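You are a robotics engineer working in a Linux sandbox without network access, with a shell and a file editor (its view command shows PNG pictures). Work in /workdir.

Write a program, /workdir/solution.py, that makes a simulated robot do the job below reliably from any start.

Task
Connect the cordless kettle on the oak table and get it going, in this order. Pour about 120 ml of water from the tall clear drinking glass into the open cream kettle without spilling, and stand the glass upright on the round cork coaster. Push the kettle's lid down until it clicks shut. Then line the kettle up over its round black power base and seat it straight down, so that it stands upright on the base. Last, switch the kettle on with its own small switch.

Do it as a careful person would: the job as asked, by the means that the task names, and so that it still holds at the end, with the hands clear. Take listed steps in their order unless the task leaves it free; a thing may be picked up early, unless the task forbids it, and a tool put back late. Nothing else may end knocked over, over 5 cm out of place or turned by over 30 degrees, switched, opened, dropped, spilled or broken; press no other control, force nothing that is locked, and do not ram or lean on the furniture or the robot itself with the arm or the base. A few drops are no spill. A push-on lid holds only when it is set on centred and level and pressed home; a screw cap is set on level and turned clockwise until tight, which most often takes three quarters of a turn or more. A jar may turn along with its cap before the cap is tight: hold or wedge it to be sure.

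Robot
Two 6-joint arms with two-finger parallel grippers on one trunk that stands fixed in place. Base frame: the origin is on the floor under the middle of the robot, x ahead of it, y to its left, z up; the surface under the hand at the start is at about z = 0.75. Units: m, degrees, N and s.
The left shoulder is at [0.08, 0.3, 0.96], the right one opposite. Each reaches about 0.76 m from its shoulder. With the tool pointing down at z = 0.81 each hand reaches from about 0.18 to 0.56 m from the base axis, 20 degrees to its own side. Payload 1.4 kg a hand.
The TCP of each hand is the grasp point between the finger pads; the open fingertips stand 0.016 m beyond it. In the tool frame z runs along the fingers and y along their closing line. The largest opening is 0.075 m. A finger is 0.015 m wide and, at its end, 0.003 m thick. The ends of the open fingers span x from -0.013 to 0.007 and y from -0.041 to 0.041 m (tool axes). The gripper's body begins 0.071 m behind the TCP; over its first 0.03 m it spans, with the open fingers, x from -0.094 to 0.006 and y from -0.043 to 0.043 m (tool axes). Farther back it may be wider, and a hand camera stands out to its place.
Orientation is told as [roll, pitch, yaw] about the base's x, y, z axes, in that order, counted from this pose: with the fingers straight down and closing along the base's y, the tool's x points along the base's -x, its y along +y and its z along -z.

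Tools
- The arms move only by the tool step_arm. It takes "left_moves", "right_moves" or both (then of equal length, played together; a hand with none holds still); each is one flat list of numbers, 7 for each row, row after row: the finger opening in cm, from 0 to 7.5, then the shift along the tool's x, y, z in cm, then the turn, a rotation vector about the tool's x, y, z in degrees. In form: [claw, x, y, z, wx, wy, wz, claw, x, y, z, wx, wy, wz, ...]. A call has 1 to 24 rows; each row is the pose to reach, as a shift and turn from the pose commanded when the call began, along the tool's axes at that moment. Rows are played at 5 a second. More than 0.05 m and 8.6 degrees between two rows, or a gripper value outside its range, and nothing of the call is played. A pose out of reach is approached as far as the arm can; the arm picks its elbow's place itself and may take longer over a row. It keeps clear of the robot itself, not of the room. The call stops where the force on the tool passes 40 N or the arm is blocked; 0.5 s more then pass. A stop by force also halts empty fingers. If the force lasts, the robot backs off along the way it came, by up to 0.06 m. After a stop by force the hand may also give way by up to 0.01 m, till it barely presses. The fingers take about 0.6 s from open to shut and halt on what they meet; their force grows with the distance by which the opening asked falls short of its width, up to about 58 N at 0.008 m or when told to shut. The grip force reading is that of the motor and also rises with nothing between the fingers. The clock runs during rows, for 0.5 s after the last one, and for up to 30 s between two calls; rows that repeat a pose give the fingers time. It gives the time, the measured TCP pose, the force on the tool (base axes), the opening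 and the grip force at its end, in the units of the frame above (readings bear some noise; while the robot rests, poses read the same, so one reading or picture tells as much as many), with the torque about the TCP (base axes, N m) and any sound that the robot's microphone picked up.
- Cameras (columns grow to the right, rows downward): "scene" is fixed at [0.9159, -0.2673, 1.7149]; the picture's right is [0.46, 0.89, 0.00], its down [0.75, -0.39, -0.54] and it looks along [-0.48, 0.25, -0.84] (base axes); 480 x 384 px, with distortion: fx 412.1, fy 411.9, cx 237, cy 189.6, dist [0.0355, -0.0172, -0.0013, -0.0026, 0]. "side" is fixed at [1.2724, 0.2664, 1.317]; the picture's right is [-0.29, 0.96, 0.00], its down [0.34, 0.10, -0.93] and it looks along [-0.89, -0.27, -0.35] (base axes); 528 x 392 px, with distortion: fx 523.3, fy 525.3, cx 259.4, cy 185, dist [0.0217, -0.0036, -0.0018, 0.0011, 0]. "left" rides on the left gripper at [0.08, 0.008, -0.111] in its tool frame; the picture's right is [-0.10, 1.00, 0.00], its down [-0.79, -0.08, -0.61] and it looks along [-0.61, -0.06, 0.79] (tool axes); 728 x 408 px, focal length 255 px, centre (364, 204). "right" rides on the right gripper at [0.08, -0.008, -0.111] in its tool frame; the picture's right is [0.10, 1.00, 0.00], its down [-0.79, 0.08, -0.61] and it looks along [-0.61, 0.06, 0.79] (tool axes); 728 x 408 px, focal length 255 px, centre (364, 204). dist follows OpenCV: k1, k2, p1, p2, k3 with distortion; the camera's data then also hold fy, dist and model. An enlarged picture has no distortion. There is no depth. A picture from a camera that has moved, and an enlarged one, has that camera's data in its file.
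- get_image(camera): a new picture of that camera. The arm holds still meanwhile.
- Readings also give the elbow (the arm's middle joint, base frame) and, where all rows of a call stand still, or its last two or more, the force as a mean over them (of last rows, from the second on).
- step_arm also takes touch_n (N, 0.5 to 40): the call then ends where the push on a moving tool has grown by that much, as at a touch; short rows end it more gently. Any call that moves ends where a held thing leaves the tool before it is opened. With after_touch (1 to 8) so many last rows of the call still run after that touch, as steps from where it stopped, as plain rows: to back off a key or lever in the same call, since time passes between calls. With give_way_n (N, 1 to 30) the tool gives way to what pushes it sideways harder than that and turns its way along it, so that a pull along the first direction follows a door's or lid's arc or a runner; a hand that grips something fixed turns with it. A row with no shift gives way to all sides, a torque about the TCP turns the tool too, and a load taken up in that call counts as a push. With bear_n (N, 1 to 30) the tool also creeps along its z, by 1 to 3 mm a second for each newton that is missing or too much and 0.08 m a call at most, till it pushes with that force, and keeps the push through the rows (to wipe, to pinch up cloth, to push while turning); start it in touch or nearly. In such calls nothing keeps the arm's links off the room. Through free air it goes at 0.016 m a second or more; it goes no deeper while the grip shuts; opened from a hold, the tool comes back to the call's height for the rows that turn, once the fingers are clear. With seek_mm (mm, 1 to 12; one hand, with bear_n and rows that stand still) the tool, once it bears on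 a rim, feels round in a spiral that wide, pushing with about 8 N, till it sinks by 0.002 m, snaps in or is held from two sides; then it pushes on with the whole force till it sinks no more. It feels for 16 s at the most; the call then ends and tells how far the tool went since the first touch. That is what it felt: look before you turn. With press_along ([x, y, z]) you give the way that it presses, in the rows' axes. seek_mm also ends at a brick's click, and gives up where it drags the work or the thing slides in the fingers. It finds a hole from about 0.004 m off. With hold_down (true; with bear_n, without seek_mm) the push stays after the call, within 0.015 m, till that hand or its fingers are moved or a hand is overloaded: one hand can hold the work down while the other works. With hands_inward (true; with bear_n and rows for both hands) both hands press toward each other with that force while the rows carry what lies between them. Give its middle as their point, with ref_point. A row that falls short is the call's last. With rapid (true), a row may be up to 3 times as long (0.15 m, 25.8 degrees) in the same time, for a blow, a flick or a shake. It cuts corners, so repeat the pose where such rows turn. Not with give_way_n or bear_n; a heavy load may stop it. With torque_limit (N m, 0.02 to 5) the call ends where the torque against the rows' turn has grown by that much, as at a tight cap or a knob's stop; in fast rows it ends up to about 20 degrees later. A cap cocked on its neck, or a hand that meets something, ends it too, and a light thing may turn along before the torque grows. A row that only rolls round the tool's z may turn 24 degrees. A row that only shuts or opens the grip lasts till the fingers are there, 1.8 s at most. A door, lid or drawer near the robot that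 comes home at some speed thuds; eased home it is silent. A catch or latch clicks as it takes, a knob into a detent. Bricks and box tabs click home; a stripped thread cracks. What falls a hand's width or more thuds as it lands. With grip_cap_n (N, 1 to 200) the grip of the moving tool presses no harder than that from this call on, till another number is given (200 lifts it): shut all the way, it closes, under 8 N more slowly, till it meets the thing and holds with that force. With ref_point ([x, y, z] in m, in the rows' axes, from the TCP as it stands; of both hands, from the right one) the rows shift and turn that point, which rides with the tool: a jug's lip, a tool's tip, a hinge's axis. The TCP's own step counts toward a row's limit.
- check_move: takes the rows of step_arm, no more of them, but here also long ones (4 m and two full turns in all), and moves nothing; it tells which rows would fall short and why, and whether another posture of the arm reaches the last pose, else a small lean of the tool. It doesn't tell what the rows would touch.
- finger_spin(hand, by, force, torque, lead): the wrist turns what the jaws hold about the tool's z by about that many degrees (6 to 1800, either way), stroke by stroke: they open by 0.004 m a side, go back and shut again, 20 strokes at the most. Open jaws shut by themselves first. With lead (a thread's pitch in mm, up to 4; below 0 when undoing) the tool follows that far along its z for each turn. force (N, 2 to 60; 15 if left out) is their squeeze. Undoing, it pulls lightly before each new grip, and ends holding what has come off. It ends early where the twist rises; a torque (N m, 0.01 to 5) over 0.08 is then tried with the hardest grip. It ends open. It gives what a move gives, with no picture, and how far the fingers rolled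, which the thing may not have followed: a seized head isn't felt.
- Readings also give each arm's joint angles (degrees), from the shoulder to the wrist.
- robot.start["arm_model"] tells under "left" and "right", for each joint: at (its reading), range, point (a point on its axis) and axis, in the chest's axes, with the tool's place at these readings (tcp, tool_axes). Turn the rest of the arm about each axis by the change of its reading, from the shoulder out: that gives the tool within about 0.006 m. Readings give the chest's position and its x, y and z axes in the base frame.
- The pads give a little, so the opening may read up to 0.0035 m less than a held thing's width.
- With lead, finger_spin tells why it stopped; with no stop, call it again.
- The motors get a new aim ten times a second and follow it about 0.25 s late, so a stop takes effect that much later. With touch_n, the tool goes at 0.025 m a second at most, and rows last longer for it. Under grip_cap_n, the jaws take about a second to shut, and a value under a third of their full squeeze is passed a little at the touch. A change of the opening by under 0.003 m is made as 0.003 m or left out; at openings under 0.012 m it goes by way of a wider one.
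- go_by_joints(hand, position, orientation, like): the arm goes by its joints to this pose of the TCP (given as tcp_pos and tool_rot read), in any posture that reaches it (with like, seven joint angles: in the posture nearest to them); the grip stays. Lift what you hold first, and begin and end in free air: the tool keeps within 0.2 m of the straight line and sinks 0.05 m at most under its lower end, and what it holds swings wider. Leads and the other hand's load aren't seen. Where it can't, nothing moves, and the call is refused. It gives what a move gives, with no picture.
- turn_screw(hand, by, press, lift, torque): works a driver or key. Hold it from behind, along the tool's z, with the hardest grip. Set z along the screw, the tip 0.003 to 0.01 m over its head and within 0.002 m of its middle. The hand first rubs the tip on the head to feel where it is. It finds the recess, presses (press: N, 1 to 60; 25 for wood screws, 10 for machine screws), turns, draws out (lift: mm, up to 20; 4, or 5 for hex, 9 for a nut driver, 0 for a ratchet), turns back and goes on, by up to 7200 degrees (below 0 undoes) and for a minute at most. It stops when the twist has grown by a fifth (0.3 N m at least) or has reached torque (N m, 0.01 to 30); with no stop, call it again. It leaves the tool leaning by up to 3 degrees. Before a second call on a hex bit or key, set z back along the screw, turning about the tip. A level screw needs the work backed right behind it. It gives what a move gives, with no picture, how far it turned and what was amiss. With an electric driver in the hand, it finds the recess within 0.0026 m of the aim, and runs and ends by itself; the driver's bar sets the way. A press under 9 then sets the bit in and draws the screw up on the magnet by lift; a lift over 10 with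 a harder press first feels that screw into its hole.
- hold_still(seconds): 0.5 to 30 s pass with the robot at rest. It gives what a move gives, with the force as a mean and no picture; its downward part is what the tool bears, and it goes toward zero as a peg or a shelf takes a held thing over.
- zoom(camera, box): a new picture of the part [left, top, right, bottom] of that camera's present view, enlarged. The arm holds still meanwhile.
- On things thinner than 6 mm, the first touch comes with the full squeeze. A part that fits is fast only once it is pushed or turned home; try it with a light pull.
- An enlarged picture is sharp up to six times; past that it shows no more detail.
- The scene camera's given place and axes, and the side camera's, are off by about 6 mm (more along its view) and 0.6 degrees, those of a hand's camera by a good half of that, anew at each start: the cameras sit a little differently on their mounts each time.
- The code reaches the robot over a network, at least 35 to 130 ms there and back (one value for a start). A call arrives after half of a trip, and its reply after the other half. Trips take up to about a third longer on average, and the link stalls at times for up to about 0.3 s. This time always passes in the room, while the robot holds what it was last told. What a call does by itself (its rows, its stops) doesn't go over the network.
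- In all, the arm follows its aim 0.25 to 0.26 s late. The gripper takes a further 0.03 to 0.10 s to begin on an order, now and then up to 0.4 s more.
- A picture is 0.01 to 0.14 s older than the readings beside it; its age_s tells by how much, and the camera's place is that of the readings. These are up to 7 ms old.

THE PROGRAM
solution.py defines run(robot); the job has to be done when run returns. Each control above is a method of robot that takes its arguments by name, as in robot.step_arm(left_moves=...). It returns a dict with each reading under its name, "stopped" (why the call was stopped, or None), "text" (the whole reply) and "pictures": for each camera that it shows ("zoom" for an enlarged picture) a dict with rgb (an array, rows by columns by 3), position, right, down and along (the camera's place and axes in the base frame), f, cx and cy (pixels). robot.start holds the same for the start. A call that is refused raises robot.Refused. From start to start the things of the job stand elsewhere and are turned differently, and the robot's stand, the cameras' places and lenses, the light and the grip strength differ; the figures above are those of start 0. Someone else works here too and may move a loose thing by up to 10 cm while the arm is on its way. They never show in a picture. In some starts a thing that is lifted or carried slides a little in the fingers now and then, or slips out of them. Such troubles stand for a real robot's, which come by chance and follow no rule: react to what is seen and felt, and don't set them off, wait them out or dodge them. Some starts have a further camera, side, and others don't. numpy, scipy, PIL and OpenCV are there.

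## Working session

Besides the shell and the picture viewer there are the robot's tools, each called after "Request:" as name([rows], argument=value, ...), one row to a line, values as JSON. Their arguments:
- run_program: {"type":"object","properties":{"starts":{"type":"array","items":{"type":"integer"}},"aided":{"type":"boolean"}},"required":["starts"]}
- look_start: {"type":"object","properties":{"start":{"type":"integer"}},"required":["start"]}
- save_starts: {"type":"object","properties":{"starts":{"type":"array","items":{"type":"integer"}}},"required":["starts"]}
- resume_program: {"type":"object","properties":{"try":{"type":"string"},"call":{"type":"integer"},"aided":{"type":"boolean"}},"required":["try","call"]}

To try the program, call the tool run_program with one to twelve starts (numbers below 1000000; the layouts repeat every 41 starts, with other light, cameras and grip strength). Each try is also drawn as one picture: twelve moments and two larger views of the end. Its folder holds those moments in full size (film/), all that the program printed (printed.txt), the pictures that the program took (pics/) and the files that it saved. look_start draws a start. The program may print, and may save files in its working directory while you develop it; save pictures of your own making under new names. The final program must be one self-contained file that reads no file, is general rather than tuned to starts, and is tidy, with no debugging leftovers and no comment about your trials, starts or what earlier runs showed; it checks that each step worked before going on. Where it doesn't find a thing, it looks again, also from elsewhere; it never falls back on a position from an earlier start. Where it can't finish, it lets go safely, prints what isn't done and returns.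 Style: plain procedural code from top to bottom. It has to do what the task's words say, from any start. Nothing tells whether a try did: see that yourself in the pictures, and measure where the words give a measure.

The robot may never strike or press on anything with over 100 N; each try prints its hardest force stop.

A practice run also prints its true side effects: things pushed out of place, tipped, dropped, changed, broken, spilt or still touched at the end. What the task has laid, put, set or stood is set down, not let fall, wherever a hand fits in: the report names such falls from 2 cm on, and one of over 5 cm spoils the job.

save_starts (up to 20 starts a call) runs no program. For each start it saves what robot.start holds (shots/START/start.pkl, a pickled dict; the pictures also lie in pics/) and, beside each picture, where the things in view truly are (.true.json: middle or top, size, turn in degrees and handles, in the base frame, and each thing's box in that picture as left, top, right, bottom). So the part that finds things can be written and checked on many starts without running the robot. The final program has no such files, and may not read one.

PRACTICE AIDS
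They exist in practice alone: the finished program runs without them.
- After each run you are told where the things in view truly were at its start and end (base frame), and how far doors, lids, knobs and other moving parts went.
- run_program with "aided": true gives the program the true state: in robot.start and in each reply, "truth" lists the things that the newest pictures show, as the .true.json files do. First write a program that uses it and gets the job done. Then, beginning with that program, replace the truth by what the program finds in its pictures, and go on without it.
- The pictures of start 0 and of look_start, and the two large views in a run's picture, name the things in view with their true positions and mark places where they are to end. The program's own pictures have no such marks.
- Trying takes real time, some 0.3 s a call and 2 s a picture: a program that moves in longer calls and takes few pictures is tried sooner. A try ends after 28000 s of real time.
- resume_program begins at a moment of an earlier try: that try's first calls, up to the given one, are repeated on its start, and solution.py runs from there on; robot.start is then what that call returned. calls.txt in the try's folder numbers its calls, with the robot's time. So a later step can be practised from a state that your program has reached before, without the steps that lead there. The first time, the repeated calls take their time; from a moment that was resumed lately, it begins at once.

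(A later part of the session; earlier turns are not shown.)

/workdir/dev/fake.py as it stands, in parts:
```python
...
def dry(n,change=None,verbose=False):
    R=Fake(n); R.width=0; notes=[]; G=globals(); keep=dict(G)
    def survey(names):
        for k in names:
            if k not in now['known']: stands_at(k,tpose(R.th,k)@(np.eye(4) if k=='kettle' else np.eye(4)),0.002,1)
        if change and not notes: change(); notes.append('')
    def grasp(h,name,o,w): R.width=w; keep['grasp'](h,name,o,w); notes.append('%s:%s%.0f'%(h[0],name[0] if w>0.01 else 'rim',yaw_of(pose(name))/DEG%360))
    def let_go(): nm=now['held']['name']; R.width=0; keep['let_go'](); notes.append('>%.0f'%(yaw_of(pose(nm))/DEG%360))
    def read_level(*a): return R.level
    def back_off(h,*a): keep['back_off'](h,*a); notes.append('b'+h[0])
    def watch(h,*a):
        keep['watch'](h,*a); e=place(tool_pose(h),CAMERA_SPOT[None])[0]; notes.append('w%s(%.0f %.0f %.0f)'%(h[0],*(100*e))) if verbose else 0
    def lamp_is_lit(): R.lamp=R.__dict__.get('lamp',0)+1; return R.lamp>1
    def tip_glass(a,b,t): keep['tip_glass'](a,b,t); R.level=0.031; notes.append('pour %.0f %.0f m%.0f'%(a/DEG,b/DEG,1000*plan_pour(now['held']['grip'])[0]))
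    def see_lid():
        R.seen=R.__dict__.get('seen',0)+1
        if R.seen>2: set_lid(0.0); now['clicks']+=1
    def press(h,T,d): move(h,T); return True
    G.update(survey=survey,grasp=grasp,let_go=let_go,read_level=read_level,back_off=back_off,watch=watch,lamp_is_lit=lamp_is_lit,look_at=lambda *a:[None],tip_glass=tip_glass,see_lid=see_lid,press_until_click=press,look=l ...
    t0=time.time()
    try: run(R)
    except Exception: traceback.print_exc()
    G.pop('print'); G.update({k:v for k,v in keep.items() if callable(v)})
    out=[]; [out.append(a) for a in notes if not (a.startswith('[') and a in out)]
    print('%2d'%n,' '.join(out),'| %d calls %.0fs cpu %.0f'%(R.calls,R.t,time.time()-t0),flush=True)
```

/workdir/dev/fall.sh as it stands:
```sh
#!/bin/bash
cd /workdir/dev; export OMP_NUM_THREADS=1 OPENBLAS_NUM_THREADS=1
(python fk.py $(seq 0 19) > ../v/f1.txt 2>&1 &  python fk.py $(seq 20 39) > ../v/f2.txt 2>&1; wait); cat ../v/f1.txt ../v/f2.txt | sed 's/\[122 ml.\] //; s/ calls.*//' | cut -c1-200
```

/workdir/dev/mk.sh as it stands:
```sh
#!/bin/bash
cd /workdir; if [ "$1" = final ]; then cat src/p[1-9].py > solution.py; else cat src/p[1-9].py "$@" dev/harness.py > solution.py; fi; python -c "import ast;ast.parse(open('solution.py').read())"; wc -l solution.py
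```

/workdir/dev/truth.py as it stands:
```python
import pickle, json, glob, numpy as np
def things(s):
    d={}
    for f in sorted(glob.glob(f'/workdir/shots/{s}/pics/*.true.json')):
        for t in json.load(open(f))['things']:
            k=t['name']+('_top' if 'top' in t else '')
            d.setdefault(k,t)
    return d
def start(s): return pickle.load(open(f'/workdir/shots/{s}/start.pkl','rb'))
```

```bash
cd /workdir; tail -n +331 src/p5*; cat dev/harness.py dev/fk.py dev/lib.py dev/ed.py
```

```text
    paths = at(*spots[:, :3, 3].T) @ pointing(np.pi + aside, down)[:, None] @ at(z=-0.014)
    return best_of(paths, 0.06, 0.004 * np.abs(aside) + 0.004 * np.abs(down - 40 * DEG))


def plan_press():
    heading, down = grid(np.arange(0, 360, 15) * DEG, np.array([45, 55, 65, 75]) * DEG)
    paths = at(-0.008, 0, 0.203 + np.array([0.06, 0.015, 0])) @ pointing(heading, down)[:, None] @ inv(TCP_TO_TIP)
    return best_of(paths, 0.05, -0.005 * down)


def press_until_click(hand, T, depths):
    """Press straight down from a pose, a little deeper each time; tells whether something clicked."""
    clicks = now["clicks"]
    for depth in depths:
        move(hand, at(z=-depth) @ T, 0.005)
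        if now["clicks"] > clicks:
            break
    return now["clicks"] > clicks


def see_lid():
    """Settle from the pictures whether the lid is open or down, by which outline finds more edges."""
    views = look_at("kettle", list(HANDS) + fixed_cameras())
    before, edges = (now["x"], now["P"]), {0.0: 0.0, LID_OPEN: 15.0}
    for angle in edges:
        now.update(x=before[0].copy(), P=before[1].copy(), shaken=None)
        set_lid(angle)
        for view in views:
            take_in(view, "kettle")
            edges[angle] += outline_scores(view, "kettle")[0].sum()
    now.update(x=before[0], P=before[1], shaken=None)
    set_lid(max(edges, key=edges.get))
    observe("kettle", views)


def shut_lid():
    """Push the lid over; unless it has clicked by then, press it home."""
    clicks = now["clicks"]
    see_lid()
    if now["lid"] > 0:
        make_handy([plan_lid])
        path = plan_lid()[1]
        reach("left", "kettle", path[:2], 0.06)
        drive("left", joints_for("left", pose("kettle") @ path[2:]), 0.008, 3 * DEG)
        call("hold_still", seconds=1.0)
        move("left", pose("kettle") @ path[0])
        now["way_out"]["left"] = None
        see_lid()
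    if now["lid"] > 0:
        raise RuntimeError("the lid is still open")
    if now["clicks"] == clicks:
        make_handy([plan_press])
        path = plan_press()[1]
        reach("left", "kettle", path[:2], 0.05)
        press_until_click("left", pose("kettle") @ path[2], np.arange(0.005, 0.031, 0.005))
        move("left", pose("kettle") @ path[0])
        now["way_out"]["left"] = None


# ---------------------------------------------------------------- the base

FULL_KETTLE = 11.3  # newtons
# The fingers pinch the handle and stand against the wall with their tips, which bears the kettle's leverage.
CARRY_WAYS = at([0.112, 0.09, 0.068], 0, [0.222, 0.155, 0.125]) @ pointing(np.pi, 50 * DEG) @ inv(TCP_TO_TIP)
SEAT_YAWS = np.arange(170, 256, 5) * DEG


def plan_seat(grip):
    """The merit of the best way to turn the kettle on its base, and that pose."""
    seats = at(*pose("base")[:2, 3], TABLE + BASE_SEAT) @ rot(2, SEAT_YAWS)[:, None]
    laden = rate("left", at(z=np.array([0.024, 0.036])) @ seats @ grip, 0.02, "kettle", grip, FULL_KETTLE)
    empty = [supposing("kettle", seat, rate, "left", (seat @ CARRY_WAYS)[None], 0.045, "kettle") for seat in seats[:, 0]]
    merits = np.minimum(laden, np.ravel(empty))
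    sunk = sinkage("left", seats[:, 0], "kettle", grip, FULL_KETTLE)
    best = np.argmax(merits - 0.15 * sunk - 0.005 * np.abs(SEAT_YAWS - 220 * DEG))
    return merits[best], seats[best, 0]


def plan_carry():
    """The merit of taking the kettle, with its lid down, where it stands and carrying it to its base."""
    K, grip, lid = pose("kettle"), CARRY_WAYS[-1], now["lid"]
    now["lid"] = 0.0
    merit, seat = plan_seat(grip)
    paths = carry_paths(at(z=0.045) @ upright(K), at(z=0.024) @ seat)[0]
    carrying = rate("left", paths @ grip, 0.02, "kettle", grip, FULL_KETTLE).max()
    taking = rate("left", (K @ CARRY_WAYS)[None], 0.045, "kettle")[0]
    now["lid"] = lid
    return min(merit, carrying, taking, 2 * (0.084 - sinkage("left", paths[0, 0], "kettle", grip, FULL_KETTLE))), seat


def off_centre():
    return (pose("kettle") - pose("base"))[:2, 3]


def is_seated():
    return np.linalg.norm(off_centre()) < 0.007 and tilt_of(pose("kettle")) < 5.5 * DEG


def look_at_seat():
    """Update the held kettle and its base from all sides; gives how far the base has gone."""
    views = [look(camera, (pose("base") @ at(z=0.07))[:3, 3], 0.19) for camera in ["right"] + fixed_cameras()]
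    views.insert(0, look("left"))
    observe_held(views)
    return observe("base", views)


def seat_kettle():
    """Carry the kettle over its base, line it up and lower it; if it lands off centre, lift it and aim off."""
    if is_seated():
        return
    make_handy([plan_carry])
    stops = np.array([pose("kettle"), at(z=0.03) @ plan_carry()[1]]) @ CARRY_WAYS[-1]
    watch("right", "base", at(z=0.06) @ pose("base"), stops)
    observe("base", look_at("base", ["right"]))
    reach("left", "kettle", CARRY_WAYS, 0.045)
    set_opening("left", 0.028)
    move("left", pose("kettle") @ at(-0.015) @ CARRY_WAYS[-1], 0.005)
    grasp("left", "kettle", 0.045, 0.021)
    lift(0.045, FULL_KETTLE)
    observe_held([look("left")] + look_at("kettle", ["right"]))
    if now["held"]["grip"][2, 3] > CARRY_WAYS[-1, 2, 3] + 0.018:
        raise RuntimeError("the kettle has slid down in the fingers")
    learn_trim("left")
    drift = np.zeros(2)
    for _ in range(4):
        for _ in range(4):
            merit, seat = plan_seat(now["held"]["grip"])
            if merit < 0:
                raise RuntimeError("the base is out of reach")
            seat = at(*-drift) @ seat
            carry(np.concatenate([way_to(at(z=0.024) @ seat), [at(z=0.036) @ seat]]), None, 0.045, 8 * DEG)
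            look_at_seat()
            learn_trim("left")
            if np.linalg.norm(off_centre() + drift) < 0.006:
                break
        set_down(at(*pose("base")[:2, 3] - drift, seat[2, 3]) @ rot(2, yaw_of(seat)))
        look_at_seat()
        if is_seated():
            break
        drift = np.clip(drift + off_centre(), -0.015, 0.015)
        lift(0.036, FULL_KETTLE)
    else:
        raise RuntimeError("the kettle does not land in the middle of its base")
    let_go()
    views = [look("left")] + look_at("base", ["right"] + fixed_cameras(), 0.05)
    observe("base", views)
    observe("kettle", views)
    if not is_seated():
        raise RuntimeError("the kettle is not seated on its base")


# ---------------------------------------------------------------- the switch

def lamp_is_lit():
    """Whether the left camera shows the blue lamp on the switch's paddle."""
    paddle = pose("kettle") @ SWITCH
    view = look("left", paddle[:3, 3], 0.04)
    corners = project(view, place(paddle, rings((0.016, 0.003), (0.016, -0.012))))
    inside = cv2.fillConvexPoly(np.zeros_like(view["free"]), cv2.convexHull(corners.astype(np.int32)), 1)
    red, _, blue = view["rgb"][inside > 0].T
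    return np.sum(blue - red > 35) > 0.001 * len(red) + 5


def switch_on():
    """Press the paddle down with the shut fingers until it clicks, and see that its lamp stays lit."""
    seat_kettle()
    aside, down = grid(np.arange(-60, 61, 15) * DEG, np.array([35, 45, 55]) * DEG)
    tips = SWITCH @ at(0.004, 0, 0.003 + np.array([0.05, 0.02, 0])) @ pointing(np.pi + aside, down)[:, None]
    merit, path = best_of(tips @ inv(TCP_TO_TIP), 0.0, 0.003 * np.abs(aside) + 0.005 * np.abs(down - 45 * DEG))
    if merit < 0:
        raise RuntimeError("the switch is out of reach")
    reach("left", "kettle", path[:2], 0.0)
    if not lamp_is_lit():
        press_until_click("left", pose("kettle") @ path[2], np.arange(0.002, 0.017, 0.002))
    move("left", pose("kettle") @ path[0])
    now["way_out"]["left"] = None
    if not lamp_is_lit():
        raise RuntimeError("the switch's lamp is not lit")


# ---------------------------------------------------------------- the job

STEPS = [("pouring the water into the kettle", pour), ("standing the glass on the coaster", stand_glass),
         ("shutting the lid", shut_lid), ("seating the kettle on its base", seat_kettle),
         ("switching the kettle on", switch_on)]


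def begin(robot):
    now.update(robot=robot, reply=robot.start, clicks=0, wall=0.475, wanted={}, held=None)
    now.update(full=None, level=None, tipped=None, lag=1.0 * DEG)
    now.update(aim={hand: read_pose(hand) for hand in HANDS}, trim={hand: np.zeros(6) for hand in HANDS},
               opening=dict.fromkeys(HANDS, WIDEST), way_out=dict.fromkeys(HANDS), shunned={hand: [] for hand in HANDS})
    begin_estimate()
    now["whole"] = {camera: make_view(camera, picture) for camera, picture in robot.start["pictures"].items()}
    for hand in HANDS:
        rise(hand)
        take_in(dict(now["whole"][hand], free=np.ones_like(now["whole"][hand]["free"])), "fingers")


def put_back():
    """Stand what is held where it was taken, or else right where it is."""
    held = now["held"]
    if held["weight"] > 0 and still_held():
        follow()
        goal = held["home"]
        try:
            carry(np.concatenate([way_to(at(z=0.025) @ goal), [at(z=0.037) @ goal]]), None, 0.04, 8 * DEG)
        except RuntimeError:
            goal = at(*pose(held["name"])[:2, 3], TABLE) @ rot(2, yaw_of(pose(held["name"])))
        if still_held():
            set_down(goal)


def clear_hands():
    """Put down and let go of what is held, and take both hands up and away."""
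    moves = [put_back, let_go] * (now["held"] is not None)
    moves += [lambda hand=hand: withdraw(hand) for hand in HANDS]
    for action in moves:
        try:
            action()
        except (RuntimeError, now["robot"].Refused) as trouble:
            print(f"While clearing the hands: {trouble}.")


def withdraw(hand):
    draw_back(hand)
    travel(hand, survey_poses(hand)[0], WIDEST)


def run(robot):
    begin(robot)
    for number, (words, step) in enumerate(STEPS):
        for attempt in range(5):
            try:
                if attempt:
                    survey(["kettle", "base", "coaster", "glass"])
                know_all()
                now["wall"] = max(now["wall"], pose("base")[1, 3] + 0.165) if number + attempt == 0 else now["wall"]
                step()
                break
            except (RuntimeError, robot.Refused) as trouble:
                print(f"Trouble with {words}: {trouble}.")
                clear_hands()
        else:
            print("Not done: " + "; ".join(words for words, _ in STEPS[number:]) + ".")
            return
    clear_hands()
    print("All steps are done.")


# ======== development harness (not part of the final program)
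import pickle, time, traceback, zlib
np.set_printoptions(precision=3, suppress=True, linewidth=200)
H = dict(log=[], truth={}, t0=time.time(), n=0)
TN = {'kettle': 'kettle', 'base': 'kettle base', 'coaster': 'coaster', 'glass': 'tall glass', 'bowl': 'sugar bowl'}
def note_truth(r):
    for t in r.get("truth") or []:
        H["truth"][t["name"] + ("_top" if "top" in t else "")] = dict(t, n=H['n'])
def slim(r):
    r = {k: v for k, v in r.items() if k != 'truth'}
    if r.get('pictures'):
        r['pictures'] = {c: dict(p, rgb=cv2.imencode('.png', np.asarray(p['rgb'], np.uint8))[1].tobytes()) for c, p in r['pictures'].items()}
    return r
class Spy:
    def __init__(s, robot):
        s.r = robot; s.start = robot.start; s.Refused = robot.Refused; note_truth(robot.start)
        H['log'].append(dict(name='start', kw={}, r=slim(robot.start), truth=dict(H['truth'])))
    def __getattr__(s, name):
        def f(**kw):
            r = getattr(s.r, name)(**kw); H['n'] += 1; note_truth(r)
            H['log'].append(dict(name=name, kw=kw, r=slim(r), truth=dict(H['truth']), aim=dict(now.get('aim', {})), wanted=dict(now.get('wanted', {})),
                state={k: (now[k].copy() if hasattr(now[k], 'copy') else now[k]) for k in ('x', 'P', 'known', 'lid', 'held') if k in now} if r.get('pictures') else dict(x=now['x'].copy())))
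            odd = [l for l in r['text'].split('\n') if l.startswith('heard') or 'out of reach' in l]
            if odd or r.get('stopped'): say('!!', r.get('stopped') or '', odd)
            return r
        return f
TR = []
def say(*a): TR.append('#%d %.0fs ' % (H['n'], now['reply']['time']) + ' '.join(map(str, a)))
def terr(name):
    t = H['truth'].get(TN[name])
    if t is None or name not in now['known']: return ''
    c = (pose(name) @ (at(0.0315, 0, 0.1) if name == 'kettle' else at(z=0.088 * (name == 'glass'))))[:3, 3]
    return 'est %s y%.0f t%.1f | true err %s foot %.3f y%.0f t%.1f age %d' % (pose(name)[:3, 3], yaw_of(pose(name)) / DEG, tilt_of(pose(name)) / DEG, ((c - t['centre'])[:2] * 1000).round(), t['foot_top_z'][0], t['yaw'], t['tilt'], H['n'] - t['n'])
MER = []
def wrapf(fn, show):
    f = globals()[fn]
    def g(*a, **k):
        if fn in ('observe', 'observe_held', 'find', 'see_lid'): del MER[:]
        try: r = f(*a, **k)
        except Exception as e: say(fn, 'RAISED', repr(e)[:150], ' '.join(MER) if fn[0] == 'o' else ''); raise
        t = show(r, *a)
        if t is not None: say(fn, t)
        return r
    globals()[fn] = g
def gr(): g = now['held']['grip']; return 'grip %s down %.1f roll %.1f w %.4f' % ((g[:3, 3] * 1000).round(), -np.arcsin(g[2, 2]) / DEG, np.arcsin(g[2, 1]) / DEG, read_opening(now['held']['hand']))
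wrapf('take_in', lambda r, v, n: MER.append('%s:%.2f' % (v['camera'][:2], r)) if n != 'fingers' else None)
wrapf('find', lambda r, n, *a: '%s %s %s %s' % (n, r, ' '.join(MER[-8:]), terr(n)))
wrapf('observe', lambda r, n, *a: '%s %.0fmm %s %s' % (n, r * 1000, ' '.join(MER[:5]), terr(n)))
wrapf('observe_held', lambda r, *a: '%s %s %s' % (' '.join(MER), gr(), terr(now['held']['name'])))
wrapf('see_lid', lambda r, *a: '%.0f' % (now['lid'] / DEG))
wrapf('grasp', lambda r, h, n, *a: '%s %s %s' % (h, n, gr()))
wrapf('let_go', lambda r: '')
wrapf('learn_trim', lambda r, h: '%.0fmm %s' % (r * 1000, (now['trim'][h] / DEG).round(1)))
wrapf('water_level', lambda r, v, *a: '%s %.1f clear %.2f' % (v['camera'], r[0] * 1000, r[1]))
wrapf('tip_glass', lambda r, *a: '%s tipped %.1f predicted %.1f' % ((np.array(a) / DEG).round(1), now['tipped'] / DEG, 1000 * now['level']))
wrapf('level_in_hand', lambda r, *a: '%.1f (expected %.1f)' % (1000 * r, 1000 * a[0]))
wrapf('rim_between_fingers', lambda r, *a: 'grip %.0f clear %.2f' % (1000 * (now['held']['grip'][2, 3] + GLASS_HEIGHT - r[0]), r[1]) if r[1] > 0.12 else None)
wrapf('lamp_is_lit', lambda r: str(r))
wrapf('carry', lambda r, *a: 'W %.1f lag %.0fmm %s' % (now['held']['weight'], 1000 * np.linalg.norm(read_pose(now['held']['hand'])[:3, 3] - now['aim'][now['held']['hand']][:3, 3]), terr(now['held']['name'])))
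wrapf('press_until_click', lambda r, *a: str(r))
real_run = run
def run(robot):
    try: real_run(Spy(robot))
    except Exception: traceback.print_exc(file=__import__('sys').stdout)
    finally:
        pickle.dump(H['log'], open('log.pkl', 'wb')); open('trace.txt', 'w').write('\n'.join(TR) + '\n'); print('calls', H['n'], 'sim', now['reply']['time'], 'real %.0f cpu %.0f' % (time.time() - H['t0'], time.process_time()))
import lib
exec(open('fake.py').read().replace('from lib import *',''),lib.__dict__)
import sys
for n in map(int,sys.argv[1:]): lib.dry(n)
import sys,glob; sys.path.insert(0,'/workdir/dev')
from truth import things,start
from mont import mont
for f in sorted(glob.glob('/workdir/src/p[0-9].py')): exec(compile(open(f).read(),f,'exec'))
import pickle,time
np.set_printoptions(precision=3,suppress=True,linewidth=200)
TN={'kettle':'kettle','base':'kettle base','coaster':'coaster','glass':'tall glass','bowl':'sugar bowl'}
def tpose(th,name):
    t=th[TN[name]]; T=at(*t['centre'][:2],t['foot_top_z'][0])
    return T@rot(2,t['yaw']*DEG)@at(-0.0315) if name=='kettle' else T
def draw(view,names=None,scale=1):
    im=view['rgb'].astype(np.uint8)[:,:,::-1].copy(); im[view['free']==0]=im[view['free']==0]//2+np.array([60,0,0],np.uint8)
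    im=cv2.resize(im,None,fx=scale,fy=scale,interpolation=cv2.INTER_CUBIC)
    for n in (now['known'] if names is None else names):
        uv,nn,s,_,_=trace(view,n)
        if len(uv)<2: continue
        sc,fr=[a[0] for a in edge_scores(view,uv[None],nn,s,1.2)]
        for u,c,f in zip(uv,sc,fr):
            if f: cv2.circle(im,tuple(np.round(((u+.5)*scale-.5)*16).astype(int)),18,(0,255,0) if c>0.4 else (0,0,255),-1,shift=4)
    return im
def load(run,s='*'):
    f=glob.glob('/workdir/runs/%03d_start%s/log.pkl'%(run,s))[0]; log=pickle.load(open(f,'rb')); rep=None
    for l in log:
        if 'left_tcp_pos' in l['r']: rep=l['r']
        l['reply']=rep
    return log
def pic(p): return dict(p,rgb=cv2.imdecode(np.frombuffer(p['rgb'],np.uint8),1))
def view_of(l,c=None):
    now['reply']=l['reply']; k=c or list(l['r']['pictures'])[0]
    return make_view(c or l['kw']['camera'],pic(l['r']['pictures'][k]))
def bgr(v): return v['rgb'].astype(np.uint8)[:,:,::-1].copy()

def runs(run): return sorted(int(f.split('start')[1].split('/')[0]) for f in glob.glob('/workdir/runs/%03d_start*/log.pkl'%run))
def err(th,n,T):
    E=inv(tpose(th,n))@T; return np.linalg.norm(E[:2,3])*1000,six_of(E)[5]/DEG
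def sub(f, old, new):
    f='/workdir/'+f; s=open(f).read(); assert s.count(old)==1,(f,s.count(old),old[:60]); open(f,'w').write(s.replace(old,new))
def between(f, a, b, new):
    f='/workdir/'+f; s=open(f).read(); i=s.index(a); j=s.index(b,i) if b else len(s); open(f,'w').write(s[:i]+new+s[j:])
```

```bash
cd /workdir/dev; sed -i 's/G.update(survey=survey,/G.update(look_at_hold=lambda *a:None,survey=survey,/' fake.py; export OMP_NUM_THREADS=1 OPENBLAS_NUM_THREADS=1; timeout 300 python fk.py 26 2>&1 | tail -8 | cut -c1-250
```

```text
26 l:k109 >95 r:g329 pour 116 -45 m20 [122 ml.] >343 l:k95 >235 [OK] | 75 calls 146s cpu 9
```

```bash
cd /workdir/dev; timeout 570 ./fall.sh 2>&1 | grep -v '^   \|Traceback' | head -45 | cut -c1-150
```

```text
 0 l:k136 >95 r:g357 pour 116 -45 m20 >4 l:k95 >245 [OK] | 76
 1 l:rim0 >76 l:k76 >95 r:g53 pour 116 -55 m17 >4 l:k95 >230 [OK] | 89
 2 l:k174 >95 r:g308 pour 116 -45 m20 >18 l:k95 >215 [OK] | 73
 3 l:rim3 >77 l:k77 >95 r:g53 pour 116 -45 m20 >336 l:k95 >250 [OK] | 87
 4 l:rim10 >78 l:k78 >95 r:g25 pour 116 -45 m20 >343 l:k95 >245 [OK] | 85
 5 l:rim7 >77 l:k77 >95 r:g53 pour 116 -45 m20 >18 l:k95 >230 [OK] | 85
 6 l:k174 >95 r:g39 pour 116 -45 m20 >329 l:k95 >230 [OK] | 74
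 7 l:rim355 >75 l:k75 >95 r:g315 pour 116 -45 m20 >39 l:k95 >235 [OK] | 88
 8 l:k172 >95 r:g25 pour 116 -45 m20 >301 l:k95 >240 [OK] | 75
 9 l:rim357 >75 l:k75 >95 r:g60 pour 116 -45 m20 >350 l:k95 >230 [OK] | 86
10 l:k175 >95 r:g25 pour 116 -45 m20 >350 l:k95 >230 [OK] | 76
11 l:k169 >95 r:g336 pour 116 -45 m20 >350 l:k95 >230 [OK] | 77
12 l:k60 >95 r:g315 pour 116 -45 m20 >329 l:k95 >235 [OK] | 75
13 l:k186 >95 r:g53 pour 116 -45 m20 >357 l:k95 >230 [OK] | 75
14 l:rim351 >74 l:k74 >95 r:g329 pour 116 -45 m20 >322 l:k95 >250 [OK] | 88
15 l:k201 >95 r:g329 pour 116 -45 m20 >336 l:k95 >240 [OK] | 78
16 l:rim356 >75 l:k75 >95 r:g53 pour 116 -45 m20 >32 l:k95 >240 [OK] | 87
17 l:k200 >95 r:g315 pour 116 -45 m20 >350 l:k95 >225 bl [OK] | 79
18 l:k235 >123 l:k123 >95 r:g60 pour 116 -45 m20 >11 l:k95 >235 [OK] | 86
19 l:k35 >95 r:g46 pour 116 -45 m20 >18 l:k95 >240 bl [OK] | 76
20 l:rim278 >331 l:rim331 >70 l:k70 >95 r:g18 pour 116 -45 m20 >329 l:k95 >240 [OK] | 96
21 l:k90 >95 r:g39 pour 116 -45 m20 >343 l:k95 >230 [OK] | 75
22 l:k81 >95 r:g46 pour 116 -45 m20 >329 l:k95 >225 [OK] | 78
23 r:g53 pour 116 -45 m21 >39 l:k90 >235 [OK] | 67
24 r:g67 pour 109 -45 m21 >60 l:k86 >250 [OK] | 65
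25 l:rim10 >78 l:k78 >95 r:g53 pour 116 -45 m20 >11 l:k95 >245 [OK] | 87
26 l:k109 >95 r:g329 pour 116 -45 m20 >343 l:k95 >235 [OK] | 75
27 l:k252 >126 l:k126 >95 r:g53 pour 116 -45 m20 >336 l:k95 >235 [OK] | 89
28 l:k84 >95 r:g315 pour 116 -45 m20 >343 l:k95 >240 [OK] | 76
29 l:k197 >95 r:g46 pour 116 -45 m20 >67 l:k95 >240 [OK] | 76
30 l:rim358 >76 l:k76 >95 r:g60 pour 116 -45 m20 >60 l:k95 >255 bl [OK] | 88
31 l:k95 >95 r:g357 pour 116 -45 m20 >39 l:k95 >240 [OK] | 75
32 r:rim5 >95 r:g329 pour 116 -45 m20 >329 l:k95 >230 [OK] | 76
33 l:rim356 >75 l:k75 >95 r:g53 pour 116 -45 m20 >18 l:k95 >245 [OK] | 87
34 l:rim15 >79 r:g60 pour 109 -45 m21 >18 l:k79 >230 bl [OK] | 78
35 l:k189 >95 r:g46 pour 116 -45 m20 >329 l:k95 >230 [OK] | 78
36 l:rim352 >74 l:k74 >95 r:g322 pour 116 -45 m20 >67 l:k95 >250 [OK] | 86
37 l:rim342 >72 l:k72 >95 r:g308 pour 116 -45 m20 >315 l:k95 >235 [OK] | 86
38 l:rim270 >218 l:k218 >95 r:g53 pour 116 -45 m20 >11 l:k95 >250 [OK] | 88
39 r:g74 pour 123 -35 m19 >357 l:k103 >245 bl [OK] | 65
```

```bash
cd /workdir; dev/mk.sh
```

```text
1872 solution.py
```

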